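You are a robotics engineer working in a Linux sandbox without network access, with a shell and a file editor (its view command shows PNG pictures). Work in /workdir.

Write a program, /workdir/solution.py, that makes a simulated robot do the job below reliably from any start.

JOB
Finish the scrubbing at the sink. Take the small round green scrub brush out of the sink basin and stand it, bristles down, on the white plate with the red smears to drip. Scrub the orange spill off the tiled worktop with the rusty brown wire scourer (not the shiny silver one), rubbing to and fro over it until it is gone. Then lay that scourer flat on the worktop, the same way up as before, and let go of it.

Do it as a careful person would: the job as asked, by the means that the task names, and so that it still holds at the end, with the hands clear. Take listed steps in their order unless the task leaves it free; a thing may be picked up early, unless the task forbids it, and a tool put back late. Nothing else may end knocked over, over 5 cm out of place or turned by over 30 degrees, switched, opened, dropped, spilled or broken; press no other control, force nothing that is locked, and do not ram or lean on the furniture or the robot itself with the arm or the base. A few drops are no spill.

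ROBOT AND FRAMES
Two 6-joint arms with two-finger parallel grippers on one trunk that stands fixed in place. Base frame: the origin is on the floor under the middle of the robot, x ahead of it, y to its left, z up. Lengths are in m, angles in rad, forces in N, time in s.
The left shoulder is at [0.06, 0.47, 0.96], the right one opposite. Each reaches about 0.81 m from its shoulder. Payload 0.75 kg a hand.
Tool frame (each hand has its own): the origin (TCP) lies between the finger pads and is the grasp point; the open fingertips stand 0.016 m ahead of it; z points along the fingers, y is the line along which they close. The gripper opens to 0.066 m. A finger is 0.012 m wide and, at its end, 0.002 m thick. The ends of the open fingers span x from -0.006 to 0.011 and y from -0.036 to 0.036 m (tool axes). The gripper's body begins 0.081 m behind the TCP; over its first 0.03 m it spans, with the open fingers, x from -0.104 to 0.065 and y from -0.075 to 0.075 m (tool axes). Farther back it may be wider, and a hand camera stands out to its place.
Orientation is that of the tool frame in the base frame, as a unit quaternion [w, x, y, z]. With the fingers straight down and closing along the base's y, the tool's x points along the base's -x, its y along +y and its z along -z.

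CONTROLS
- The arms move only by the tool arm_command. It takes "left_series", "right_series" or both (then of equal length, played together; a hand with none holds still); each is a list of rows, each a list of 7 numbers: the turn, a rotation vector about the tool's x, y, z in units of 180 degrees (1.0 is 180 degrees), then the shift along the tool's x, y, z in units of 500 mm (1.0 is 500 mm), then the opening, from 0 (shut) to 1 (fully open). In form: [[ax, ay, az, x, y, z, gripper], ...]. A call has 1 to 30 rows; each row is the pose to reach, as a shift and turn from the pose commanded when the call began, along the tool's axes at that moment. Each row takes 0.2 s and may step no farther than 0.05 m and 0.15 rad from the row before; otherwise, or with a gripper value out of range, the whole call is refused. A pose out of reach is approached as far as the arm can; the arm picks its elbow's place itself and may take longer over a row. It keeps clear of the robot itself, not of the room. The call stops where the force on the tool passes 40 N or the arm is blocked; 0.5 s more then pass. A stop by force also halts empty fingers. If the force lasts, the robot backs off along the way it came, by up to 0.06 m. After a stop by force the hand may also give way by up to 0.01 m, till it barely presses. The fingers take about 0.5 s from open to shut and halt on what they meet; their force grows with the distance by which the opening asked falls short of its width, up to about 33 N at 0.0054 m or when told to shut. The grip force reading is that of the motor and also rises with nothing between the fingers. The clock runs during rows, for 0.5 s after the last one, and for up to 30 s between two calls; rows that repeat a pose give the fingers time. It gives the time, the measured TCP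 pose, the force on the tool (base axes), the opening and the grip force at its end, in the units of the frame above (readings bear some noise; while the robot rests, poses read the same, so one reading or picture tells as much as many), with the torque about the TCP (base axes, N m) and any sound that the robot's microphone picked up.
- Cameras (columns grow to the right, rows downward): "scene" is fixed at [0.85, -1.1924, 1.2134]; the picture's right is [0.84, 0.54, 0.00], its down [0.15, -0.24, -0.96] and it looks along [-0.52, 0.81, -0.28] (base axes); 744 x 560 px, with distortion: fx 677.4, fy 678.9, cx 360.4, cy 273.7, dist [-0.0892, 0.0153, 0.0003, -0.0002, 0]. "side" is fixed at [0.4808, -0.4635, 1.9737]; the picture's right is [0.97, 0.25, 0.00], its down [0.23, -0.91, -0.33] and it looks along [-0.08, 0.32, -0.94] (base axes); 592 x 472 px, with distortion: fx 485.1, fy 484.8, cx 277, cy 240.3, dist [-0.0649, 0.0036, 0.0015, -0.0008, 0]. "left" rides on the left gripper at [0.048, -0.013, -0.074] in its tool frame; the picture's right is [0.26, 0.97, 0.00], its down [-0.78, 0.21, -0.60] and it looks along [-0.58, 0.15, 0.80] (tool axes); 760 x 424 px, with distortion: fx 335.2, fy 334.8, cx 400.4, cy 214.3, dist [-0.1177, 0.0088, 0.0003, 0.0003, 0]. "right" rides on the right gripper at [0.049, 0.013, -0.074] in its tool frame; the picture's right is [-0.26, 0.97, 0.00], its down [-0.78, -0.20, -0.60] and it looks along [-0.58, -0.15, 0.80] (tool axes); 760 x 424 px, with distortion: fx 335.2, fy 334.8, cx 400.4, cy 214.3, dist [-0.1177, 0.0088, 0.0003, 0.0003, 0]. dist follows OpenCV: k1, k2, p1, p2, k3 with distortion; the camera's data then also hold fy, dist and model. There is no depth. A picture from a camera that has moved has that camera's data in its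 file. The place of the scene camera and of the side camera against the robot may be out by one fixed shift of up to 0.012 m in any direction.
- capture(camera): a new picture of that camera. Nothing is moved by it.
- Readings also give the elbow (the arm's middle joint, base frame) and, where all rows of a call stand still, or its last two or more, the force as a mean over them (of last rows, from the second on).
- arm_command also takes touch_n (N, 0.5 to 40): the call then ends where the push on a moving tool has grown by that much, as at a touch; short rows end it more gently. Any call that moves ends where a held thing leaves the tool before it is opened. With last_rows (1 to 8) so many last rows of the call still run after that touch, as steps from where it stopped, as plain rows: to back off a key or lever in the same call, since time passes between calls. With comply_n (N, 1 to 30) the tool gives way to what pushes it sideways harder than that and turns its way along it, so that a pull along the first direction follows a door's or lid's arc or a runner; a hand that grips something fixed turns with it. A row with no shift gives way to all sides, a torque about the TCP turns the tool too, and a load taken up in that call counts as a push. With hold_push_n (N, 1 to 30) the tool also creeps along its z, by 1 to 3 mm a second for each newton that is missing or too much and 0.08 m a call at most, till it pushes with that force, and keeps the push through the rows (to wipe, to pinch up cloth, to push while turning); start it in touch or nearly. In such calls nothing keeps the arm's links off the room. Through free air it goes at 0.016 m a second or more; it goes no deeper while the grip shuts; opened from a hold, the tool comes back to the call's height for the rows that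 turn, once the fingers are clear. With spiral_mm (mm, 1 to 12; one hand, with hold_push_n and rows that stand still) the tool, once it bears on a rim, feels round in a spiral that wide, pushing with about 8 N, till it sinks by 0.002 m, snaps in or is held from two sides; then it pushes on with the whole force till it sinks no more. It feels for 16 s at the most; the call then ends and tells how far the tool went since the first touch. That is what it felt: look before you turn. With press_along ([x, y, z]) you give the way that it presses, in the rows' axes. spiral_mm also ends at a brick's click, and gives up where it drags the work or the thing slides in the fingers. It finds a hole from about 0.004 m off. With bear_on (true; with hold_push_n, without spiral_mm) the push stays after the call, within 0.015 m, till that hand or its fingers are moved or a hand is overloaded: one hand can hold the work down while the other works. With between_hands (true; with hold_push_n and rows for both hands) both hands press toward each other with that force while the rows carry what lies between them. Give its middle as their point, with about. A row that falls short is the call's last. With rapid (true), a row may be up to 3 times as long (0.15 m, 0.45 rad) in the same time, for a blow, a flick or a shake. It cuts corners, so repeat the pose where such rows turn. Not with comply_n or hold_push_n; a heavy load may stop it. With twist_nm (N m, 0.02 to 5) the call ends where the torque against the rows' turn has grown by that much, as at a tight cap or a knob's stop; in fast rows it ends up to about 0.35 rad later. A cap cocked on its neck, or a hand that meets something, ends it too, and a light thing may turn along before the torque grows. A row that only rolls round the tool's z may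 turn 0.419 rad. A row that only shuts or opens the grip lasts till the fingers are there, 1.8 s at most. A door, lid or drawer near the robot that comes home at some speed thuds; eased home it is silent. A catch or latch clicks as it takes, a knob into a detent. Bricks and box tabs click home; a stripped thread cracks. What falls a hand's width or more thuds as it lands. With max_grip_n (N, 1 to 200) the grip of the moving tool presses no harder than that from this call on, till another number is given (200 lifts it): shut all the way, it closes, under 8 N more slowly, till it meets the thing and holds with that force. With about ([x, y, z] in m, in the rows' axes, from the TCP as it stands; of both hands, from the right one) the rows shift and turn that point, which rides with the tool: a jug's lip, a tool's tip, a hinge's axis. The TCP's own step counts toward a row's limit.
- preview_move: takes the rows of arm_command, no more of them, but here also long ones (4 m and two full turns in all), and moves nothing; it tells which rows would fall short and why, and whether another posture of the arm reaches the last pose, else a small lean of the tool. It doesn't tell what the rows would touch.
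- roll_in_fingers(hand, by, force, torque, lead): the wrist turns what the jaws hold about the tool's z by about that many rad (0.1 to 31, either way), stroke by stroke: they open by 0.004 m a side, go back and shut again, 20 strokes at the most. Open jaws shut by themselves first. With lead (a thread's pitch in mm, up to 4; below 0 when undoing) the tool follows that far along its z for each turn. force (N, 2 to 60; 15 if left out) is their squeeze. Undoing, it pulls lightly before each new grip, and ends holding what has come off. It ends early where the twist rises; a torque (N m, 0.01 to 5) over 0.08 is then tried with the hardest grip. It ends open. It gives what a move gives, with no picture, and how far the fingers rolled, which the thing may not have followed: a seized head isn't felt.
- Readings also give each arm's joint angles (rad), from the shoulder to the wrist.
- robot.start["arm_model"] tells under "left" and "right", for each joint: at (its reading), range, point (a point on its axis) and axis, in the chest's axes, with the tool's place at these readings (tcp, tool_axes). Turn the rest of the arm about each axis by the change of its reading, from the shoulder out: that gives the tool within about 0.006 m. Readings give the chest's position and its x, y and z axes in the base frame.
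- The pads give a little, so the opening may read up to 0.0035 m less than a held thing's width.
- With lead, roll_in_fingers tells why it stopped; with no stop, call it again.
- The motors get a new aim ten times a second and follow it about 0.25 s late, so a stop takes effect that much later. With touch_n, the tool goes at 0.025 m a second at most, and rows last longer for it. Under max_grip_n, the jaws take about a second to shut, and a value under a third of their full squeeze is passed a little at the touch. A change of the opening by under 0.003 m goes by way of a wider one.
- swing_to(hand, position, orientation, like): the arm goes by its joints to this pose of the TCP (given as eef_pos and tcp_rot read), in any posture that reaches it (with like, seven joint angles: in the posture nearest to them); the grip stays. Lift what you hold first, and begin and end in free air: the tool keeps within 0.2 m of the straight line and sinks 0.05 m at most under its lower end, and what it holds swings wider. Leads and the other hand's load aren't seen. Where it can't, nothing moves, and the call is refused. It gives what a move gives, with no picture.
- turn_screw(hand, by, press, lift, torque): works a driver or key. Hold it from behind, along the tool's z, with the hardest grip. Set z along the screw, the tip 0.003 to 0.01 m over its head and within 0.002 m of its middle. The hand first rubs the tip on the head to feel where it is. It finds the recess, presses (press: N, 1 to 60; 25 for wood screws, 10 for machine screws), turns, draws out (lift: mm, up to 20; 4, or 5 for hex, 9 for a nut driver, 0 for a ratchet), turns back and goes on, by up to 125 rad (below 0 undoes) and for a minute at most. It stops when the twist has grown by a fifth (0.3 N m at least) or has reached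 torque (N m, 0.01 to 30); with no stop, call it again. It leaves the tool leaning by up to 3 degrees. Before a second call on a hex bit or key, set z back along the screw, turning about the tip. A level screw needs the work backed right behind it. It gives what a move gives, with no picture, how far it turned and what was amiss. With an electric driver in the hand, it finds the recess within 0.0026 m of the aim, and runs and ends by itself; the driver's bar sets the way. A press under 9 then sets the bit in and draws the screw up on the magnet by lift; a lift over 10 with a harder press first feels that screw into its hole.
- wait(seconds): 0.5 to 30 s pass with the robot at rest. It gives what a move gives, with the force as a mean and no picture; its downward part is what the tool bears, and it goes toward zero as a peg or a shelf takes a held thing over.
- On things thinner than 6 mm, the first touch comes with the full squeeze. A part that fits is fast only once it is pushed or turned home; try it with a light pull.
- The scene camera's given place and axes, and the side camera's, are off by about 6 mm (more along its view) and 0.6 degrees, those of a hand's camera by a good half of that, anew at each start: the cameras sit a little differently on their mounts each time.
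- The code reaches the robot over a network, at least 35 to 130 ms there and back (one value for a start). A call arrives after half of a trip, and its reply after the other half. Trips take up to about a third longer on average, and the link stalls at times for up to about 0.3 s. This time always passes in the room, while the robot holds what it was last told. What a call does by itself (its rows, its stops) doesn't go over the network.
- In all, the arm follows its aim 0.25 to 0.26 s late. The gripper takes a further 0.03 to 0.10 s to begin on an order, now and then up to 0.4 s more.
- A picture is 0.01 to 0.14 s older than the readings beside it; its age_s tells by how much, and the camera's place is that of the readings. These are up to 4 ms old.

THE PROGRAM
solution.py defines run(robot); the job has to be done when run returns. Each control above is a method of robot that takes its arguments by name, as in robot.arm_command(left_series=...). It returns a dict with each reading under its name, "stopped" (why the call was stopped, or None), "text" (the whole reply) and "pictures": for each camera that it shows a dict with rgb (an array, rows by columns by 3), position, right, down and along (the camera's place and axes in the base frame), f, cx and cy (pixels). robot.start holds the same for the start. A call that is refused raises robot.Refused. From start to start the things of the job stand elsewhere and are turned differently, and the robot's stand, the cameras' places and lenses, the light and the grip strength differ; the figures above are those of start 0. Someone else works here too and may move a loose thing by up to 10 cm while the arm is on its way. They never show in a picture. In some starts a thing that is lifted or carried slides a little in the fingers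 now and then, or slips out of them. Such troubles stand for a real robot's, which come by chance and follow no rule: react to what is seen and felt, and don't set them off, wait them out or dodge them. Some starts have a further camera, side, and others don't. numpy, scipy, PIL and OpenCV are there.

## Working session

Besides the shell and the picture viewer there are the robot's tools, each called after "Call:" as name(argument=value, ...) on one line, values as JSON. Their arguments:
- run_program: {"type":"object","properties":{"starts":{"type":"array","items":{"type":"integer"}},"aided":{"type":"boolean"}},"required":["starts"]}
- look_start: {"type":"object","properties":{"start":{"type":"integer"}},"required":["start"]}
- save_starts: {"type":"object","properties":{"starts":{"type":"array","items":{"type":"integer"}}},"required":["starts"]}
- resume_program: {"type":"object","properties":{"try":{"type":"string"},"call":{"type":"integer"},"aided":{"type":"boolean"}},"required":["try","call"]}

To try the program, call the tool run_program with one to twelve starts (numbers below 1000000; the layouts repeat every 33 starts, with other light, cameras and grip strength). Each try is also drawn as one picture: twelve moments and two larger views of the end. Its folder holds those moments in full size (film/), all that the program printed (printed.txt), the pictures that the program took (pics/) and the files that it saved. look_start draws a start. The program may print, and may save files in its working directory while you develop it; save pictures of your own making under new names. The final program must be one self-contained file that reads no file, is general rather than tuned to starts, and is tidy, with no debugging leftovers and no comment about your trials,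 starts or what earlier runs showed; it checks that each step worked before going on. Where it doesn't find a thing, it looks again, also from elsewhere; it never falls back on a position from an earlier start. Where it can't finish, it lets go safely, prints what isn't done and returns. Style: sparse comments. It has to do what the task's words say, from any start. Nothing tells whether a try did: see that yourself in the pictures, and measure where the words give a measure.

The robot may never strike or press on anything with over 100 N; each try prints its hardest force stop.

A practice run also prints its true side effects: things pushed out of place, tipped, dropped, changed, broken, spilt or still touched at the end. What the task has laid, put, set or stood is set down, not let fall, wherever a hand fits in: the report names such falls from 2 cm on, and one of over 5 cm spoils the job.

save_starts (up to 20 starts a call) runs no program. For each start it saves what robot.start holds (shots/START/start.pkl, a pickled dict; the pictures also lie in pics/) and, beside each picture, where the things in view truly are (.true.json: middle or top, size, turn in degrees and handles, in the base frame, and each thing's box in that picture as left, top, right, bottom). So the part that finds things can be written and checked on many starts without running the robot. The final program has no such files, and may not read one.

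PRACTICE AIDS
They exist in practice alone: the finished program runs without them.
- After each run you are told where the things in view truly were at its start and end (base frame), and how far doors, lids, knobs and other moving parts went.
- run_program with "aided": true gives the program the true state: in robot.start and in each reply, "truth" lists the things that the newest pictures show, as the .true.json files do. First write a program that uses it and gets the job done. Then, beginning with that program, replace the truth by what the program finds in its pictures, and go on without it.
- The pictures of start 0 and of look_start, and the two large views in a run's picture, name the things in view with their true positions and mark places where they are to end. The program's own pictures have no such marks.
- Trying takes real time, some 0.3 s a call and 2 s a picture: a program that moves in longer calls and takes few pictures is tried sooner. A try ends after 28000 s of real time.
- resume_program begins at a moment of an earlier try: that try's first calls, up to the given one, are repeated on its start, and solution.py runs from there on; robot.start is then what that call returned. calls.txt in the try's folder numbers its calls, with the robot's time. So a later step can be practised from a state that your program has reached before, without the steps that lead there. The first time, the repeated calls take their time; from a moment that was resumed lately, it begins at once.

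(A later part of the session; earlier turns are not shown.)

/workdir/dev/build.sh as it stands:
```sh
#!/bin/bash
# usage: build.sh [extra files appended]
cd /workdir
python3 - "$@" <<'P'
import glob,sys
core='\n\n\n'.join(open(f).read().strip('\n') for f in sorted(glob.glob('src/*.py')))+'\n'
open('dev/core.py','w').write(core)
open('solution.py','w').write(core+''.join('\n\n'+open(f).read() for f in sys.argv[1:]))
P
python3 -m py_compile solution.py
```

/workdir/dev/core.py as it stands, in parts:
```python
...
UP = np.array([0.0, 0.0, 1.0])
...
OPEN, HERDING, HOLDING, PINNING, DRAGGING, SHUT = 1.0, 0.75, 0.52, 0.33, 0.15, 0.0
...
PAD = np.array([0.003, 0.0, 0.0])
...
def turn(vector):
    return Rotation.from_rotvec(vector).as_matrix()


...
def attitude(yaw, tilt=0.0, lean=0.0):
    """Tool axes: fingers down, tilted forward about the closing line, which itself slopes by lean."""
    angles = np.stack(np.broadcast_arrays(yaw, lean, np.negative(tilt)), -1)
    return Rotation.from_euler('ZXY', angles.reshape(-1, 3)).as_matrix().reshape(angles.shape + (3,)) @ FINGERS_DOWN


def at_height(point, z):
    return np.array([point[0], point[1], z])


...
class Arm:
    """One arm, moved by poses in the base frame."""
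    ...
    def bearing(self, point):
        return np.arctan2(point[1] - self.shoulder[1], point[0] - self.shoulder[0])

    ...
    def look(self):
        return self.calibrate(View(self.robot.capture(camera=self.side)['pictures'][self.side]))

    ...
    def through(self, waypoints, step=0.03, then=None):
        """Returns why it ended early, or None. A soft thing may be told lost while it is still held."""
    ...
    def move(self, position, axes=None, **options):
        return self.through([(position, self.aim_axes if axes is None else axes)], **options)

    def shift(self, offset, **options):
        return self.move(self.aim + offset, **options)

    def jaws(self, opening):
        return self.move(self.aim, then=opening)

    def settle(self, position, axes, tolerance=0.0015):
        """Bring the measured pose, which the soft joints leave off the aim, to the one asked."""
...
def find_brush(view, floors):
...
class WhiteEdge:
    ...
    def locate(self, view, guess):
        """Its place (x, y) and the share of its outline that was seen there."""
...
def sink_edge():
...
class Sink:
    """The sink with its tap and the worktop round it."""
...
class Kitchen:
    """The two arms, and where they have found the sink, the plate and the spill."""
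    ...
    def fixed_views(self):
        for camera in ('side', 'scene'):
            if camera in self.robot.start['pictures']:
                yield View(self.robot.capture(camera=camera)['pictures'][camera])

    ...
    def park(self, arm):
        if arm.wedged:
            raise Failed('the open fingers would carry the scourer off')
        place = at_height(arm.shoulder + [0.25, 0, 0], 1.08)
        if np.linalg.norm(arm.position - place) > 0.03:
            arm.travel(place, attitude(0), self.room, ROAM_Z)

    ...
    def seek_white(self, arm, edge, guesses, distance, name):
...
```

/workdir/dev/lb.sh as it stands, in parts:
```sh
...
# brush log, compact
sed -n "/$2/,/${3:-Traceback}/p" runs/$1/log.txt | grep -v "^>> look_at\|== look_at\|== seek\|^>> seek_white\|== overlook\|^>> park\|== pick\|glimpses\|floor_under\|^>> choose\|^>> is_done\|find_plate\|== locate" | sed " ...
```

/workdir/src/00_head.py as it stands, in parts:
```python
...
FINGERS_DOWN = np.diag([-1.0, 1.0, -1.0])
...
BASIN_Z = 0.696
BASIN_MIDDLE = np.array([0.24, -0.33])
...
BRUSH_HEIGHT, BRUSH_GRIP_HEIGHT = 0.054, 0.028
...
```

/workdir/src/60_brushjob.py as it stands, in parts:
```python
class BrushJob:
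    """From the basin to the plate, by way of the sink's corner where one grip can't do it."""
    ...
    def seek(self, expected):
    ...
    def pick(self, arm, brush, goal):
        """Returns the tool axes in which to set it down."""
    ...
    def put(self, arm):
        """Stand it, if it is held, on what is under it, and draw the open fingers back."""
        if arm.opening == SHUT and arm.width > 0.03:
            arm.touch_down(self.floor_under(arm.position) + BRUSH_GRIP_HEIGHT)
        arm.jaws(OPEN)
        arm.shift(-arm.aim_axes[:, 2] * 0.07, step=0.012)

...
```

Call:
resume_program(try="056_start139", call=22, aided=true)

```text
start 139: the program ran to its end; ended at 108 s after 113 calls; force stops 0; side effects: none; picture: runs/063_start139/film.png
truly, at the start (base frame, m): palm scrub brush middle [0.605, -0.372, 0.723], turned -90.0 degrees; side plate middle [0.55, -0.08, 0.913], turned -90.0 degrees; worn rusty scourer middle [0.437, 0.12, 0.92], turned 115.0 degrees; tiled worktop top [0.62, 0.57, 0.903], turned -90.0 degrees; top drawer middle [0.552, 0.12, 0.767], slid to 0.0 (shut 0.0, open 0.64); cereal bowl middle [0.6, 0.3, 0.937], turned -90.0 degrees; dish brush middle [0.685, 0.075, 0.923], turned -86.0 degrees
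truly, at the end (base frame, m): palm scrub brush middle [0.641, -0.375, 0.723], turned -88.0 degrees; side plate middle [0.55, -0.08, 0.913], turned -90.0 degrees; worn rusty scourer middle [0.437, 0.12, 0.92], turned 115.0 degrees; tiled worktop top [0.62, 0.57, 0.903], turned -90.0 degrees; mesh sink strainer middle [0.633, -0.569, 0.683], turned -90.0 degrees; rubber sink stopper middle [0.37, 0.55, 0.917], turned -90.0 degrees; sponge middle [0.4, 0.75, 0.919]; cereal bowl middle [0.6, 0.3, 0.937], turned -90.0 degrees; steel scourer middle [0.78, -0.03, 0.92], turned -90.0 degrees
truly, parts that move: top drawer slides from 0 (shut) to 640 (open) mm: 0 at the start, 0 to 0 on the way, 0 at the end; temperature knob turns from 0 (shut) to 80 (open) degrees: -0 at the start, -0 to -0 on the way, -0 at the end
[ 0 -1  1] 0 w 56.0 | [-1 -1  7] 0 w 56.0 | [-1 -1  8] 0 w 56.0 | [ 2 -1 16] 0 w 55.4 | [-1 -1 17] 0 w 55.4 | [-1 -1 19] 0 w 55.4 | [-1 -1 31] 0 w 46.5 | [-4 -1  7] 0 w 56.0 | [-9 -2  8] 0 w 55.7 | [-10  -2   8] 0 w 55.7 | [-14  -1   7] 0 w 54.6 | [ 7 -1 13] 0 w 55.7 | [ 7 -1  7] 0 w 55.7 | [ 8 -1  3] 0 w 55.7 | [12 -1 10] 0 w 54.6 | [ 1 -2 -5] 1 w 53.5 | [ 0 -1 -8] 0 w 52.9 | real 193 s; failures: []
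```

```bash
cd /workdir; cat > dev/e14.py <<'E'
def _run(robot):
    arm = Arm(robot, 'right')
    def truth():
        return [t for t in robot.capture(camera=arm.side)['truth'] if 'palm' in t['name']][0]
    axes = arm.axes
    t0 = truth()
    zero = arm.position - t0['centre']
    for x, z in [(-1, 9), (0, 0)] * 7:
        t = truth()
        if t['tilt'] > 20: print('tipped'); break
        R = turn(UP * np.radians(np.clip(t['yaw'] - t0['yaw'], -25, 5)))
        goal = t['centre'] + R @ (zero - axes @ [x, 0, z] / 1000)
        arm.settle(goal, R @ axes)
        arm.jaws(SHUT); w0 = arm.width; low = arm.aim
        why = arm.through([(low + o, arm.aim_axes) for o in ([0, 0, 0.025], [-0.06, -0.08, 0.03], [-0.1, 0, 0.025], [0, 0, 0.025])], 0.018)
        t1 = truth()
        after = (R @ zero - arm.position + t1['centre']) @ R @ axes * 1000
        print(z, '->', after.round().astype(int), t1['yaw'] - t['yaw'], t1['tilt'], 'w %.1f %.1f' % (w0 * 1000, arm.width * 1000), (why or '')[:20])
        if why: arm.jaws(OPEN); arm.shift(0.05 * UP); continue
        arm.move(low)
        arm.jaws(OPEN)
E
dev/build.sh dev/dbg.py dev/e14.py
```

```text
(no output)
```

Call:
resume_program(try="056_start146", call=25, aided=true)

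```text
start 146: the program ran to its end; ended at 169 s after 110 calls; force stops 0; side effects: none; picture: runs/064_start146/film.png
truly, at the start (base frame, m): palm scrub brush middle [0.694, -0.185, 0.723], turned -113.0 degrees; side plate middle [0.55, 0.12, 0.913], turned -90.0 degrees; worn rusty scourer middle [0.391, 0.235, 0.92], turned 12.0 degrees; dish brush middle [0.685, 0.275, 0.923], turned -86.0 degrees; top drawer middle [0.552, 0.32, 0.767], slid to 0.0 (shut 0.0, open 0.64); dish rack middle [0.68, -0.975, 0.966], turned 0.0 degrees
truly, at the end (base frame, m): palm scrub brush middle [0.592, -0.283, 0.723], turned -159.0 degrees; side plate middle [0.55, 0.12, 0.913], turned -90.0 degrees; worn rusty scourer middle [0.391, 0.235, 0.92], turned 12.0 degrees; mesh sink strainer middle [0.633, -0.369, 0.683], turned -90.0 degrees; cereal bowl middle [0.6, 0.5, 0.937], turned -90.0 degrees; rubber sink stopper middle [0.37, 0.75, 0.917], turned -90.0 degrees; temperature knob middle [0.869, -0.414, 1.018], turned to -0.0 degrees (shut 0.0, open 80.0); tap lever middle [0.875, -0.424, 1.05], turned to 0.0 degrees (shut 0.0, open 28.0); soap pump middle [0.866, -0.555, 0.961], slid to -0.0 (shut 0.0, open 0.013); top drawer middle [0.552, 0.32, 0.767], slid to 0.0 (shut 0.0, open 0.64)
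truly, parts that move: top drawer slides from 0 (shut) to 640 (open) mm: 0 at the start, 0 to 0 on the way, 0 at the end; cream cleanser flip lid turns from 0 (shut) to 150 (open) degrees: -0 at the start, -0 to -0 on the way, -0 at the end; tap spout turns from 0 (shut) to 55 (open) degrees: 0 at the start, 0 to 0 on the way, 0 at the end; temperature knob turns from 0 (shut) to 80 (open) degrees: -0 at the start, -0 to -0 on the way, -0 at the end; tap lever turns from 0 (shut) to 28 (open) degrees: 0 at the start, 0 to 0 on the way, 0 at the end; dispenser neck turns from 0 (shut) to 60 (open) degrees: 0 at the start, 0 to 0 on the way, 0 at the end; soap pump slides from 0 (shut) to 13 (open) mm: -0 at the start, -0 to -0 on the way, -0 at the end
9 -> [-27  14  83] 3.0 0 w 57.3 0.0 stopped in row 9 (ri
0 -> [ 1 -2  0] -2.0 0 w 57.0 57.0 
9 -> [-2 -2 10] -1.0 1 w 57.3 57.6 
0 -> [40  1 10] -17.0 0 w 57.0 0.0 stopped in row 18 (r
9 -> [47  3 26] -10.0 0 w 42.6 0.0 stopped in row 4 (ri
0 -> [ 6 54 89] 1.0 0 w 0.0 0.0 stopped in row 10 (r
9 -> [ 8 44 91] -4.0 0 w 0.0 0.0 stopped in row 9 (ri
0 -> [ 2 45 93] 0.0 0 w 0.0 0.0 stopped in row 8 (ri
9 -> [ 1 41 85] -4.0 0 w 0.0 0.0 stopped in row 8 (ri
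0 -> [ 7 53 86] -14.0 0 w 0.0 0.0 stopped in row 10 (r
9 -> [29  1 46] 2.0 0 w 43.8 0.0 stopped in row 4 (ri
0 -> [12 49 80] 6.0 0 w 0.0 0.0 stopped in row 9 (ri
9 -> [34 -1 38] -7.0 0 w 39.7 0.0 stopped in row 3 (ri
0 -> [38  3 36] 0.0 0 w 43.5 0.0 stopped in row 4 (ri
real 255 s; failures: []
```

Call:
resume_program(try="056_start138", call=34, aided=true)

```text
start 138: the program ran to its end; ended at 156 s after 105 calls; force stops 0; side effects: none; picture: runs/065_start138/film.png
truly, at the start (base frame, m): palm scrub brush middle [0.692, -0.435, 0.723], turned -114.0 degrees; side plate middle [0.55, -0.08, 0.913], turned -90.0 degrees; worn rusty scourer middle [0.397, 0.172, 0.92], turned -112.0 degrees; tiled worktop top [0.62, 0.57, 0.903], turned -90.0 degrees; top drawer middle [0.552, 0.12, 0.767], slid to 0.0 (shut 0.0, open 0.64); cereal bowl middle [0.6, 0.3, 0.937], turned -90.0 degrees; dish brush middle [0.685, 0.075, 0.923], turned -86.0 degrees
truly, at the end (base frame, m): palm scrub brush middle [0.592, -0.504, 0.723], turned -142.0 degrees; side plate middle [0.55, -0.08, 0.913], turned -90.0 degrees; worn rusty scourer middle [0.397, 0.172, 0.92], turned -112.0 degrees; tiled worktop top [0.62, 0.57, 0.903], turned -90.0 degrees; mesh sink strainer middle [0.634, -0.577, 0.685], turned -86.0 degrees; rubber sink stopper middle [0.37, 0.55, 0.917], turned -90.0 degrees; sponge middle [0.4, 0.75, 0.919]; temperature knob middle [0.87, -0.613, 1.018], turned to -0.0 degrees (shut 0.0, open 80.0); tap lever middle [0.875, -0.623, 1.05], turned to 0.0 degrees (shut 0.0, open 28.0); cereal bowl middle [0.6, 0.3, 0.937], turned -90.0 degrees; soap pump middle [0.866, -0.755, 0.961], slid to -0.0 (shut 0.0, open 0.013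); dispenser neck middle [0.87, -0.757, 0.942], turned to 0.0 degrees (shut 0.0, open 60.0); tap spout middle [0.76, -0.55, 1.256], turned to 0.0 degrees (shut 0.0, open 55.0)
truly, parts that move: top drawer slides from 0 (shut) to 640 (open) mm: 0 at the start, 0 to 0 on the way, 0 at the end; cream cleanser flip lid turns from 0 (shut) to 150 (open) degrees: -0 at the start, -0 to -0 on the way, -0 at the end; tap spout turns from 0 (shut) to 55 (open) degrees: 0 at the start, 0 to 0 on the way, 0 at the end; soap pump slides from 0 (shut) to 13 (open) mm: -0 at the start, -0 to -0 on the way, -0 at the end; left sink cupboard door turns from 0 (shut) to 88 (open) degrees: 0 at the start, 0 to 0 on the way, 0 at the end; temperature knob turns from 0 (shut) to 80 (open) degrees: -0 at the start, -0 to -0 on the way, -0 at the end; dispenser neck turns from 0 (shut) to 60 (open) degrees: 0 at the start, 0 to 0 on the way, 0 at the end; tap lever turns from 0 (shut) to 28 (open) degrees: 0 at the start, 0 to 0 on the way, 0 at the end
9 -> [ 29 -34  22] -16.0 0 w 57.4 0.0 stopped in row 15 (r
0 -> [ 2  4 -1] 0.0 0 w 55.4 55.4 stopped in row 11 (r
9 -> [36 19 54] -5.0 0 w 0.0 0.0 stopped in row 6 (ri
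0 -> [38 31 70] -1.0 0 w 0.0 0.0 stopped in row 7 (ri
9 -> [44 47 94] 0.0 0 w 0.0 0.0 stopped in row 8 (ri
0 -> [40 43 79] 0.0 0 w 0.0 0.0 stopped in row 7 (ri
9 -> [ 38  56 107] 0.0 0 w 0.0 0.0 stopped in row 8 (ri
0 -> [44 51 92] 0.0 0 w 0.0 0.0 stopped in row 8 (ri
9 -> [ 42  53 100] 0.0 0 w 0.0 0.0 stopped in row 7 (ri
0 -> [36 47 77] 0.0 0 w 0.0 0.0 stopped in row 6 (ri
9 -> [39 49 87] 0.0 0 w 0.0 0.0 stopped in row 7 (ri
0 -> [42 45 88] 0.0 0 w 0.0 0.0 stopped in row 7 (ri
9 -> [37 44 85] 0.0 0 w 0.0 0.0 stopped in row 6 (ri
0 -> [38 52 93] 0.0 0 w 0.0 0.0 stopped in row 8 (ri
real 251 s; failures: []
```

```bash
cd /workdir; for r in 064_start146 065_start138; do grep "^#" runs/$r/log.txt | sed "s/('worn rusty[^)]*)//; s/\b0\././g; s/, / /g; s/; the commanded pose is now the measured one//; s/ (right hand)//; s/ pic right ('palm scrub'//" | cut -c1-170 | head -$([ $r = 064_start146 ] && echo 36 || echo 18); done
```

```text
#1 [.694 -.185 .723] -113.0 0) 
#2 [.694 -.185 .723] -113.0 0) 
#3 r n1 t39.0 [.6902 -.1909 .7195] <y41 t39 l-4> lag [-3.6 1.3 -11.3] F [28.4 9.2 -12.5] w .0659 .1  
#4 r n1 t40.0 [.6939 -.1914 .7299] <y41 t40 l-4> lag [-3.4 2.0 -12.3] F [26.5 9.7 -13.6] w .0659 .1  
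#5 r n1 t41.5 [.6937 -.1919 .7311] <y41 t40 l-4> lag [-3.6 1.5 -11.1] F [12.4 5.1 -3.3] w .0573 21.3 {'then': .0} 
#6 r n19 t43.8 [.6477 -.2559 .772] <y41 t41 l-5> lag [-49.6 -62.5 4.8] F [-17.2 -3.7 6.3] w .0 16.6  stopped in row 9: the held thing left the tool
#7 [.692 -.196 .723] -110.0 0) 
#8 r n1 t45.5 [.6476 -.2547 .7713] <y41 t41 l-5> lag [-.1 1.2 -.7] F [-1.1 1.4 .9] w .0659 .0 {'then': 1.0} 
#9 r n2 t46.4 [.6474 -.2544 .8125] <y41 t40 l-4> lag [-.3 1.5 -9.5] F [7.8 1.8 -9.3] w .0659 .0  
#10 [.692 -.196 .723] -110.0 0) 
#11 r n8 t48.7 [.6964 -.1986 .733] <y44 t40 l-4> lag [-1.1 1.8 -1.1] F [-23.6 -8.3 8.0] w .0659 .0  
#12 r n1 t49.5 [.6961 -.1969 .7247] <y44 t40 l-4> lag [-2.1 3.9 -1.0] F [-25.5 -6.0 8.4] w .0659 .1  
#13 r n1 t50.3 [.6978 -.1971 .7253] <y44 t40 l-4> lag [-1.5 5.7 -.3] F [-7.0 -1.3 5.0] w .0659 .0  
#14 r n1 t51.8 [.6978 -.1973 .725] <y44 t40 l-4> lag [-1.5 5.5 -.6] F [-2.2 .0 5.5] w .057 21.5 {'then': .0} 
#15 r n19 t56.2 [.6975 -.1986 .7483] <y44 t40 l-4> lag [-1.8 4.2 -2.3] F [-24.6 -8.4 6.7] w .057 21.2  
#16 [.693 -.198 .746] -112.0 0) 
#17 r n1 t57.0 [.6967 -.1988 .7252] <y44 t40 l-4> lag [-2.6 4.0 -.4] F [-21.4 -6.6 9.9] w .057 21.0  
#18 r n1 t58.5 [.6971 -.1988 .7255] <y44 t40 l-3> lag [-2.2 4.0 -.1] F [3.0 .1 .0] w .0659 .0 {'then': 1.0} 
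#19 [.692 -.198 .723] -112.0 0) 
#20 r n1 t59.4 [.6905 -.2052 .7189] <y42 t40 l-4> lag [-3.6 4.0 -12.0] F [26.6 7.9 -13.0] w .0659 .0  
#21 r n1 t60.2 [.6924 -.2059 .7311] <y42 t40 l-4> lag [-3.0 3.2 -11.8] F [26.4 7.8 -11.4] w .0659 .0  
#22 r n1 t61.7 [.692 -.2074 .7305] <y41 t40 l-4> lag [-3.4 1.7 -12.4] F [18.3 3.7 -4.5] w .0573 21.1 {'then': .0} 
#23 r n19 t66.2 [.6927 -.205 .7649] <y41 t41 l-5> lag [-2.7 4.1 -3.0] F [-23.6 -7.0 5.7] w .0576 20.3  
#24 [.695 -.199 .757] -113.0 1) 
#25 r n1 t67.0 [.6926 -.2051 .7388] <y41 t40 l-4> lag [-2.8 4.0 -4.1] F [-20.5 -5.9 7.2] w .0573 20.7  
#26 r n1 t68.8 [.6927 -.2044 .7385] <y42 t41 l-4> lag [-2.7 4.7 -4.4] F [1.5 .9 1.1] w .0659 .2 {'then': 1.0} 
#27 [.695 -.199 .723] -113.0 0) 
#28 r n2 t69.9 [.7008 -.2029 .7269] <y41 t41 l-4> lag [-1.9 4.0 -2.1] F [-25.5 -7.8 8.2] w .0659 .1  
#29 r n1 t70.7 [.7023 -.2042 .7246] <y40 t40 l-4> lag [.4 2.0 -2.1] F [-26.0 -8.0 7.3] w .0659 .0  
#30 r n1 t71.4 [.7012 -.202 .7255] <y41 t40 l-4> lag [1.6 2.2 -1.2] F [5.8 1.6 1.2] w .0659 .0  
#31 r n1 t72.9 [.701 -.2016 .7256] <y41 t40 l-4> lag [1.4 2.6 -1.1] F [-16.0 -5.6 3.7] w .057 21.2 {'then': .0} 
#32 r n19 t77.0 [.6515 -.2006 .7574] <y41 t41 l-4> lag [-48.1 3.6 5.7] F [16.5 4.4 -3.9] w .0 16.5  stopped in row 18: the held thing left the tool
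#33 [.629 -.214 .723] -130.0 0) 
#34 r n1 t79.1 [.6499 -.2013 .7571] <y41 t41 l-4> lag [-1.6 -.7 -.3] F [-3.9 -1.4 .4] w .0659 .1 {'then': 1.0} 
#35 r n2 t80.1 [.6492 -.201 .8102] <y40 t41 l-4> lag [-2.3 -.4 2.8] F [18.3 6.8 -9.0] w .0659 .0  
#36 [.628 -.214 .723] -129.0 0) 
#1 [.741 -.362 .723] -115.0 0) 
#2 [.741 -.362 .723] -115.0 0) 
#3 r n1 t43.9 [.7386 -.3639 .732] <y35 t42 l-3> lag [-.4 -.2 .5] F [32.0 1.0 -13.1] w .066 .1  
#4 r n1 t45.3 [.7384 -.3637 .7328] <y35 t42 l-3> lag [-.6 -.0 1.3] F [22.4 .8 -6.5] w .0574 31.1 {'then': .0} 
#5 r n19 t48.8 [.6479 -.3691 .7591] <y35 t43 l-4> lag [-91.1 -5.4 2.6] F [10.5 2.7 -5.2] w .0 24.3  stopped in row 15: the held thing left the tool
#6 [.659 -.404 .723] -131.0 0) 
#7 r n1 t50.1 [.6468 -.3701 .7585] <y34 t43 l-3> lag [-1.1 -1.0 -.6] F [12.1 .7 -5.3] w .066 .0 {'then': 1.0} 
#8 r n2 t51.0 [.6461 -.3706 .812] <y34 t43 l-4> lag [-1.8 -1.5 2.9] F [17.3 .5 -11.7] w .066 .0  
#9 [.662 -.412 .723] -136.0 0) 
#10 r n7 t53.1 [.6677 -.4112 .7329] <y14 t42 l-3> lag [-.3 -1.1 10.3] F [-11.1 -.8 11.9] w .066 .0  
#11 r n1 t54.1 [.6682 -.4114 .7258] <y14 t42 l-3> lag [1.6 -.9 10.6] F [-9.3 -.3 12.9] w .066 .1  
#12 r n1 t54.9 [.6689 -.4116 .7268] <y14 t42 l-3> lag [4.3 -.9 11.9] F [.6 -.9 -1.0] w .066 .0  
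#13 r n1 t56.4 [.669 -.4116 .7269] <y14 t42 l-3> lag [4.4 -.9 12.0] F [1.5 .0 -.9] w .0554 30.4 {'then': .0} 
#14 r n19 t59.1 [.6021 -.4797 .752] <y14 t42 l-4> lag [-62.5 -69.0 12.1] F [-6.6 .8 4.0] w .0554 31.4  stopped in row 11: the arm was blocked
#15 [.595 -.477 .749] -136.0 0) 
#16 r n1 t60.1 [.6014 -.481 .7515] <y14 t42 l-4> lag [-.7 -1.3 -.5] F [-5.2 1.0 2.6] w .066 .1 {'then': 1.0} 
#17 r n2 t61.1 [.6055 -.4817 .8023] <y14 t43 l-3> lag [3.4 -2.0 .3] F [14.1 -1.1 -11.1] w .066 .1  
#18 [.597 -.492 .723] -136.0 0) 
```

```bash
cd /workdir; cat > dev/e14.py <<'E'
def _run(robot):
    arm = Arm(robot, 'right')
    def truth():
        return [t for t in robot.capture(camera=arm.side)['truth'] if 'palm' in t['name']][0]
    t0 = truth()
    zero = arm.position + arm.axes @ PAD - t0['centre']
    home = np.array(t0['centre']) + [-0.02, -0.05, 0]
    cases = [(0, 25), (30, 25), (0, 40), (30, 40)] * 4
    for k, (off, tilt) in enumerate(cases):
        t = truth()
        if t['tilt'] > 20: print('tipped'); break
        yaw = np.radians((t['yaw'] - off + 60) % 180 - 60)
        axes = attitude(yaw, np.radians(tilt))
        goal = t['centre'] + zero - axes @ [0.002, 0, 0.008]
        arm.through([(arm.aim + 0.04 * UP, arm.aim_axes), (goal - 0.05 * axes[:, 2], axes)])
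        arm.settle(goal, axes)
        arm.jaws(SHUT); w0 = arm.width
        end = attitude(np.radians(25 + cases[(k + 1) % len(cases)][0] - off), np.radians(tilt))
        low = at_height(home, arm.aim[2])
        why = arm.through([(arm.aim + 0.03 * UP, axes)] + [(low + o, end) for o in ([0.03, -0.08, 0.03], [-0.06, 0, 0.03], [0, 0, 0.03])], 0.018)
        t1 = truth()
        after = (zero - arm.position + t1['centre']) @ arm.axes * 1000
        print(off, tilt, '->', after.round().astype(int), t1['tilt'], 'w %.1f %.1f' % (w0 * 1000, arm.width * 1000), (why or '')[11:60])
        if not why: arm.move(low)
        arm.jaws(OPEN)
E
dev/build.sh dev/dbg.py dev/e14.py
```

```text
(no output)
```

Call:
resume_program(try="056_start146", call=51, aided=true)

```text
start 146: the program ran to its end; ended at 91 s after 15 calls; force stops 2, the hardest at 40 N; side effects: brush tipped; brush on the floor; brush was dropped, not set down; palm scrub brush was let fall 81 cm into its place; picture: runs/066_start146/film.png
truly, at the start (base frame, m): palm scrub brush middle [0.694, -0.185, 0.723], turned -113.0 degrees; side plate middle [0.55, 0.12, 0.913], turned -90.0 degrees; worn rusty scourer middle [0.391, 0.235, 0.92], turned 12.0 degrees; dish brush middle [0.685, 0.275, 0.923], turned -86.0 degrees; top drawer middle [0.552, 0.32, 0.767], slid to 0.0 (shut 0.0, open 0.64); dish rack middle [0.68, -0.975, 0.966], turned 0.0 degrees
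truly, at the end (base frame, m): palm scrub brush middle [0.211, -0.201, 0.144], turned -39.0 degrees; side plate middle [0.55, 0.12, 0.913], turned -90.0 degrees; worn rusty scourer middle [0.391, 0.235, 0.92], turned 12.0 degrees; cereal bowl middle [0.6, 0.5, 0.937], turned -90.0 degrees; rubber sink stopper middle [0.37, 0.75, 0.917], turned -90.0 degrees; mesh sink strainer middle [0.633, -0.369, 0.683], turned -90.0 degrees; top drawer middle [0.552, 0.32, 0.767], slid to 0.0 (shut 0.0, open 0.64)
truly, parts that move: top drawer slides from 0 (shut) to 640 (open) mm: 0 at the start, 0 to 0 on the way, 0 at the end; temperature knob turns from 0 (shut) to 80 (open) degrees: -0 at the start, -0 to -0 on the way, -0 at the end; tap lever turns from 0 (shut) to 28 (open) degrees: 0 at the start, 0 to 0 on the way, 0 at the end
0 25 -> [ 6 -1  9] 1 w 48.0 48.0 
tipped
real 38 s; failures: []
```

```bash
cd /workdir; grep "^#" runs/066_start146/log.txt | sed "s/('worn rusty[^)]*)//; s/\b0\././g; s/, / /g; s/; the commanded pose is now the measured one//; s/ (right hand)//; s/ pic right ('palm scrub'//" | cut -c1-170; grep "^#4[5-9] \|^#5[0-2] " runs/056_start146/log.txt | cut -c1-150; sed -n 48,53p runs/056_start146/calls.txt; ls runs/066_start146 runs/066_start146/film
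```

```text
#1 [.398 -.102 .942] -122.0 0) 
#2 [.398 -.102 .942] -122.0 0) 
#3 r n4 t79.6 [.401 -.1028 .9769] <y58 t25 l-0> lag [-.9 .2 -2.6] F [.1 .9 -9.0] w .0659 .1  
#4 r n4 t81.0 [.4138 -.0881 .9398] <y58 t25 l-0> lag [-.2 -2.9 2.9] F [-10.7 -10.1 -1.0] w .0659 .1  
#5 r n1 t81.8 [.4138 -.0844 .936] <y58 t25 l-0> lag [.5 -2.2 4.7] F [-7.1 -8.5 1.6] w .0659 .1  
#6 r n1 t82.5 [.4147 -.0828 .9366] <y58 t26 l-0> lag [2.2 .0 7.1] F [.0 -.6 4.9] w .0659 .0  
#7 r n1 t84.0 [.4148 -.0823 .9365] <y58 t26 l-0> lag [2.3 .5 7.0] F [-1.1 -.8 6.9] w .048 20.8 {'then': .0} 
#8 r n22 t89.0 [.376 -.1522 .9619] <y55 t26 l-0> lag [-2.0 -.2 2.4] F [-10.9 -8.8 -4.0] w .048 21.0  
#9 [.36 -.172 .967] -127.0 1) 
#10 r n1 t89.8 [.3786 -.15 .9385] <y55 t26 l-0> lag [.6 2.0 9.0] F [.7 .8 6.3] w .048 20.6  
#11 r n1 t91.2 [.3783 -.1497 .9376] <y55 t26 l0> lag [.3 2.3 8.1] F [.7 1.8 1.0] w .0659 .1 {'then': 1.0} 
#12 [.212 -.194 .123] -42.0 77) 
#45 pic right ('palm scrub', [0.672, -0.192, 0.723], -145.0, 0) ('worn rusty', [0.391, 0.235, 0.92], 12.0, 0)
#46 r n3 t70.0 [0.6519, -0.2152, 0.767] <y34 t30 l0> lag [2.2, -2.6, -0.3] F [-21.4, -9.0, 3.6] w 0.0659 0.1  
#47 r n1 t70.8 [0.6547, -0.2109, 0.7732] <y34 t30 l-0> lag [2.6, -1.7, 0.1] F [-21.2, -10.0, 4.4] w 0.0659 0.1  
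#48 pic right ('palm scrub', [0.672, -0.192, 0.723], -145.0, 0) ('worn rusty', [0.391, 0.235, 0.92], 12.0, 0)
#49 r n2 t71.8 [0.6604, -0.2052, 0.7566] <y34 t30 l-0> lag [1.6, -1.4, 0.3] F [-24.1, -10.1, 4.8] w 0.0659 0.1  
#50 pic right ('palm scrub', [0.672, -0.192, 0.723], -145.0, 0) ('worn rusty', [0.391, 0.235, 0.92], 12.0, 0)
#51 r n3 t73.2 [0.6773, -0.194, 0.725] <y34 t30 l0> lag [2.8, -0.7, 0.2] F [-27.6, -10.5, 6.7] w 0.0659 0.0  
#52 r n1 t74.6 [0.6777, -0.1932, 0.725] <y34 t30 l0> lag [3.2, 0.1, 0.2] F [-27.6, -11.8, 6.5] w 0.056 21.1 {'then': 0.0} 
48 70.8 s capture
49 71.8 s arm_command
50 71.9 s capture
51 73.2 s arm_command
52 74.6 s arm_command
53 81.4 s arm_command
runs/066_start146:
calls.txt
film
film.png
log.txt
pics
printed.txt
solution.py

runs/066_start146/film:
00_38s.png
01_46s.png
02_52s.png
03_57s.png
04_62s.png
05_69s.png
06_69s.png
07_75s.png
08_78s.png
09_84s.png
10_89s.png
11_91s.png
```

View /workdir/runs/066_start146/film.png

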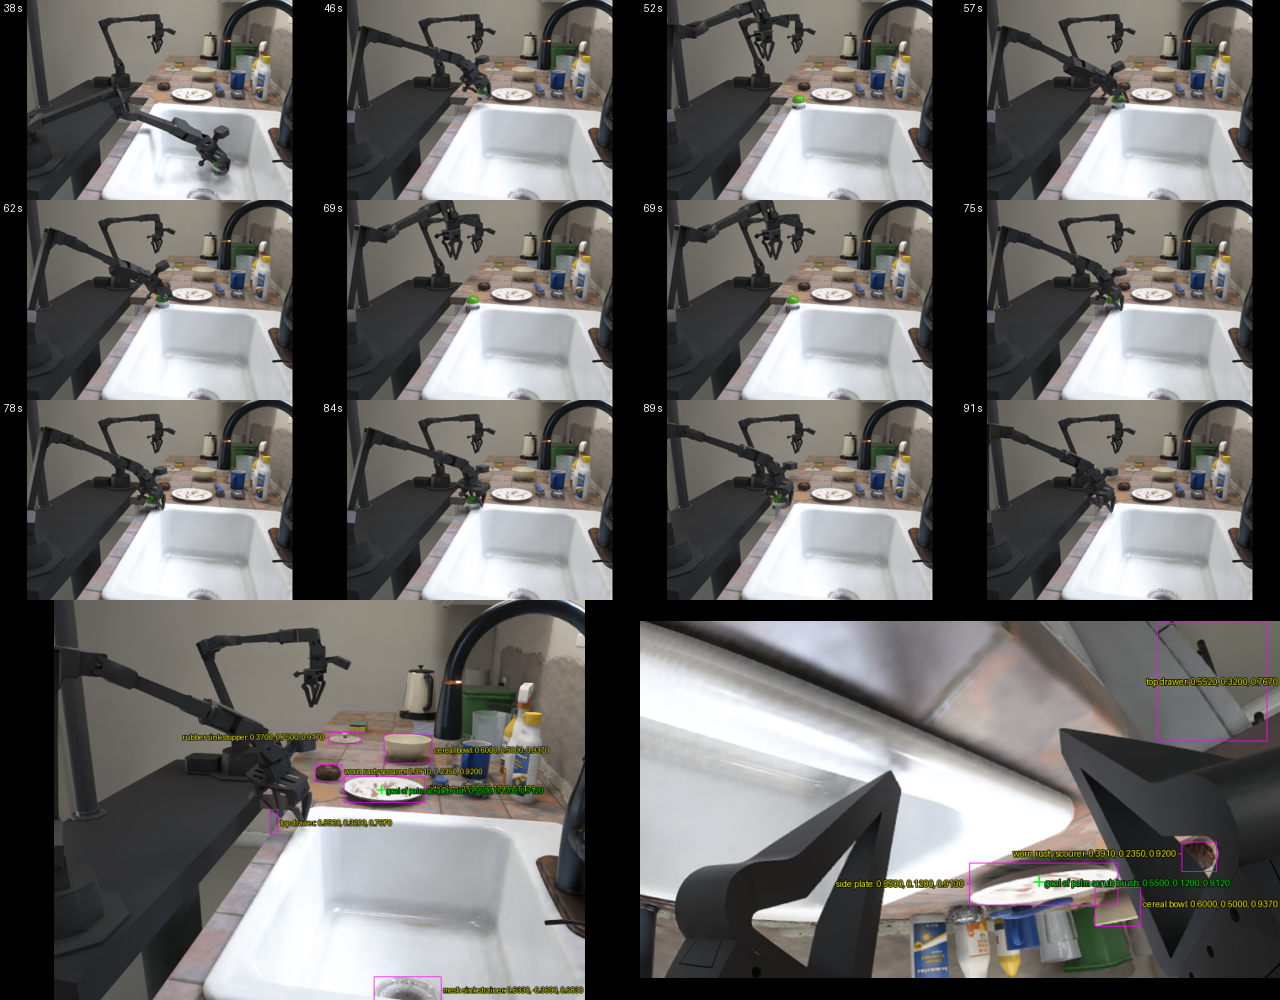

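```bash
cd /workdir; sed -i 's/cases = .*/cases = [(28, 40), (0, 25), (28, 25), (0, 40)] * 6/; s/home = np.array(t0\[.centre.\]) + .*/home = np.array(t0["centre"]) + [-0.02, -0.05, 0]/' dev/e14.py; dev/build.sh dev/dbg.py dev/e14.py
```

```text
(no output)
```

Call:
resume_program(try="056_start146", call=25, aided=true)

```text
start 146: the program ran to its end; ended at 353 s after 228 calls; force stops 0; side effects: none; picture: runs/067_start146/film.png
truly, at the start (base frame, m): palm scrub brush middle [0.694, -0.185, 0.723], turned -113.0 degrees; side plate middle [0.55, 0.12, 0.913], turned -90.0 degrees; worn rusty scourer middle [0.391, 0.235, 0.92], turned 12.0 degrees; dish brush middle [0.685, 0.275, 0.923], turned -86.0 degrees; top drawer middle [0.552, 0.32, 0.767], slid to 0.0 (shut 0.0, open 0.64); dish rack middle [0.68, -0.975, 0.966], turned 0.0 degrees
truly, at the end (base frame, m): palm scrub brush middle [0.762, -0.322, 0.724], turned 152.0 degrees; side plate middle [0.55, 0.12, 0.913], turned -90.0 degrees; worn rusty scourer middle [0.391, 0.235, 0.92], turned 12.0 degrees; mesh sink strainer middle [0.626, -0.378, 0.686], turned -90.0 degrees; cereal bowl middle [0.6, 0.5, 0.937], turned -90.0 degrees; rubber sink stopper middle [0.37, 0.75, 0.917], turned -90.0 degrees; temperature knob middle [0.869, -0.414, 1.018], turned to -0.0 degrees (shut 0.0, open 80.0); tap lever middle [0.875, -0.424, 1.05], turned to 0.0 degrees (shut 0.0, open 28.0); top drawer middle [0.552, 0.32, 0.767], slid to 0.0 (shut 0.0, open 0.64); soap pump middle [0.866, -0.555, 0.961], slid to -0.0 (shut 0.0, open 0.013); steel scourer middle [0.78, 0.17, 0.92], turned -90.0 degrees
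truly, parts that move: top drawer slides from 0 (shut) to 640 (open) mm: 0 at the start, 0 to 0 on the way, 0 at the end; temperature knob turns from 0 (shut) to 80 (open) degrees: -0 at the start, -0 to -0 on the way, -0 at the end; tap lever turns from 0 (shut) to 28 (open) degrees: 0 at the start, 0 to 0 on the way, 0 at the end; soap pump slides from 0 (shut) to 13 (open) mm: -0 at the start, -0 to -0 on the way, -0 at the end; dispenser neck turns from 0 (shut) to 60 (open) degrees: 0 at the start, 0 to 0 on the way, 0 at the end
28 40 -> [-4  0  8] 1 w 57.3 57.3 
0 25 -> [-45  14  51] 0 w 56.3 0.0 row 8 (right hand): the held thing left the tool;
28 25 -> [-31 -14  87] 0 w 0.0 0.0 
0 40 -> [-5 -1 21] 1 w 55.4 54.1 
28 40 -> [0 0 6] 0 w 57.6 57.6 
0 25 -> [ 6 -3 10] 0 w 56.3 56.3 
28 25 -> [-1 -2  8] 2 w 57.6 57.0 
0 40 -> [ 47 -10  30] 0 w 56.3 0.0 row 12 (right hand): the held thing left the tool
28 40 -> [-26 -15  68] 0 w 57.3 0.0 row 14 (right hand): the held thing left the tool
0 25 -> [  50 -100   56] 0 w 0.0 0.0 
28 25 -> [-36 -74  86] 0 w 0.0 0.0 
0 40 -> [  45 -132   28] 3 w 0.0 0.0 
28 40 -> [-49  -8  56] 3 w 0.0 0.0 h
0 25 -> [  44 -131   54] 3 w 0.0 0.0 
28 25 -> [-61 -86 100] 3 w 0.0 0.0 
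0 40 -> [  52 -133   36] 3 w 0.0 0.0 
28 40 -> [-48   2  59] 3 w 0.0 0.0 h
0 25 -> [  49 -130   59] 3 w 0.0 0.0 
28 25 -> [-59 -88 104] 3 w 0.0 0.0 
0 40 -> [  55 -131   39] 3 w 0.0 0.0 
28 40 -> [-43  10  62] 3 w 0.0 0.0 h
0 25 -> [  41 -132   49] 3 w 0.0 0.0 
28 25 -> [-64 -89  91] 3 w 0.0 0.0 
0 40 -> [  57 -131   39] 3 w 0.0 0.0 
real 589 s; failures: []
```

```bash
cd /workdir; sed -i 's/cases = .*/cases = [(0, 25), (28, 25), (0, 35), (28, 35)] * 3/; s/home = np.array(t0\[.centre.\]) + .*/home = np.array([0.7, -0.4, 0])/; s/\[-0.06, 0, 0.03\]/[-0.03, 0.02, 0.03]/' dev/e14.py; dev/build.sh dev/dbg.py dev/e14.py
```

```text
(no output)
```

Call:
resume_program(try="056_start139", call=22, aided=true)

```text
start 139: the program ran to its end; ended at 166 s after 115 calls; force stops 0; side effects: none; picture: runs/068_start139/film.png
truly, at the start (base frame, m): palm scrub brush middle [0.605, -0.372, 0.723], turned -90.0 degrees; side plate middle [0.55, -0.08, 0.913], turned -90.0 degrees; worn rusty scourer middle [0.437, 0.12, 0.92], turned 115.0 degrees; tiled worktop top [0.62, 0.57, 0.903], turned -90.0 degrees; top drawer middle [0.552, 0.12, 0.767], slid to 0.0 (shut 0.0, open 0.64); cereal bowl middle [0.6, 0.3, 0.937], turned -90.0 degrees; dish brush middle [0.685, 0.075, 0.923], turned -86.0 degrees
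truly, at the end (base frame, m): palm scrub brush middle [0.692, -0.396, 0.723], turned -155.0 degrees; side plate middle [0.55, -0.08, 0.913], turned -90.0 degrees; worn rusty scourer middle [0.437, 0.12, 0.92], turned 115.0 degrees; tiled worktop top [0.62, 0.57, 0.903], turned -90.0 degrees; mesh sink strainer middle [0.633, -0.569, 0.683], turned -90.0 degrees; rubber sink stopper middle [0.37, 0.55, 0.917], turned -90.0 degrees; sponge middle [0.4, 0.75, 0.919]; cereal bowl middle [0.6, 0.3, 0.937], turned -90.0 degrees; temperature knob middle [0.87, -0.613, 1.018], turned to -0.0 degrees (shut 0.0, open 80.0); steel scourer middle [0.78, -0.03, 0.92], turned -90.0 degrees; tap lever middle [0.875, -0.623, 1.05], turned to 0.0 degrees (shut 0.0, open 28.0)
truly, parts that move: top drawer slides from 0 (shut) to 640 (open) mm: 0 at the start, 0 to 0 on the way, 0 at the end; temperature knob turns from 0 (shut) to 80 (open) degrees: -0 at the start, -0 to -0 on the way, -0 at the end; tap lever turns from 0 (shut) to 28 (open) degrees: 0 at the start, 0 to 0 on the way, 0 at the end; soap pump slides from 0 (shut) to 13 (open) mm: -0 at the start, -0 to -0 on the way, -0 at the end
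0 25 -> [-14  -1  51] 0 w 56.0 0.0 row 10 (right hand): the held thing left the tool
28 25 -> [2 0 7] 2 w 57.4 57.4 
0 35 -> [4 0 8] 1 w 56.0 56.0 h
28 35 -> [1 1 7] 1 w 57.4 57.4 
0 25 -> [ 4 -2  7] 1 w 56.0 56.0 
28 25 -> [ 1 -1  6] 1 w 57.7 57.7 
0 35 -> [9 0 7] 3 w 56.0 55.2 h
28 35 -> [1 1 7] 2 w 57.4 57.4 
0 25 -> [ 5 -2  7] 1 w 56.0 56.0 
28 25 -> [2 0 8] 1 w 57.4 57.1 
0 35 -> [6 0 8] 2 w 56.3 56.0 h
28 35 -> [5 0 5] 2 w 57.1 57.1 
real 308 s; failures: []
```

```bash
cd /workdir; grep -n "PAD" src/60_brushjob.py | cut -c1-130; sed -i 's/\bPAD\b/BRUSH_SEAT/g' src/60_brushjob.py; sed -i 's/^PAD = .*/&\nBRUSH_SEAT = np.array([0.003, 0.0, 0.0])/' src/00_head.py
cat > dev/e15.py <<'E'
def _run(robot):
    k = Kitchen(robot); k.park(k.left)
    ahead = np.array([[0.42, -0.1], [0.42, -0.3], [0.42, 0.1]])
    hints = (sink_edge().locate(view, ahead[0])[0] for view in k.fixed_views())
    corner, view = k.seek_white(k.right, sink_edge(), itertools.chain(hints, ahead), 0.3, 'sink')
    k.sink = Sink(corner); k.plate = corner + [0.15, 0.2]; k.worker, k.helper = k.right, k.left
    job = BrushJob(k); arm = k.right
    rng = np.random.default_rng(int(corner[0] * 1e6))
    expected = []; out = []
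    depths = np.concatenate([rng.permutation([-7, -2, 5]) for _ in range(4)])
    brush = None
    for z in depths:
        BRUSH_SEAT[:] = [0.002, 0, z / 1000]
        try:
            if brush is None or brush.share < 0.9: brush = job.seek(expected)
            if not brush.upright: out.append('tipped'); break
            off = rng.choice([0, 25]) * -np.sign((brush.yaw - arm.bearing(brush.middle) + np.pi / 2) % np.pi - np.pi / 2)
            true_yaw = brush.yaw
            brush.yaw += np.radians(off)
            goal = at_height(k.sink.corner + BASIN_MIDDLE + [0.02, 0.12], BASIN_Z)
            end = job.pick(arm, brush, goal); w0 = arm.width
            y, l, t = Rotation.from_matrix(arm.axes @ FINGERS_DOWN).as_euler('ZXY')
            grip = goal + UP * BRUSH_GRIP_HEIGHT - end @ BRUSH_SEAT
            why = arm.through([(arm.aim + 0.035 * UP, arm.aim_axes)] + [(grip + o, end) for o in ([0, 0, 0.035], [0, 0, 0.07], [0.02, -0.06, 0.04], [0.0, 0.0, 0.06], [0, 0, 0.03])], 0.018)
            out.append('z%d off%.0f t%.0f w%.1f>%.1f' % (z, (np.degrees(y - true_yaw) + 90) % 180 - 90, -np.degrees(t), w0 * 1e3, arm.width * 1e3))
        except Failed as e:
            out.append(str(e))
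        last = arm.position
        job.put(arm)
        expected = [at_height(last, BASIN_Z + 0.03)]
        brush = find_brush(arm.look(), [BASIN_Z])
        open('cases.txt', 'w').write('\n'.join(out) + '\n')
E
dev/build.sh dev/dbg.py dev/e15.py
```

```text
89:            arm.travel(brush.middle - axes @ (PAD + [-0.015, 0, 0.085]), axes, kitchen.room, CARRY_Z)
97:                arm.settle(brush.middle - axes @ (PAD + [0, 0, back]), axes)
109:        grip = goal + UP * BRUSH_GRIP_HEIGHT - axes @ PAD
120:            if apart(arm.position + arm.axes @ PAD, kitchen.plate) < 0.015:
```

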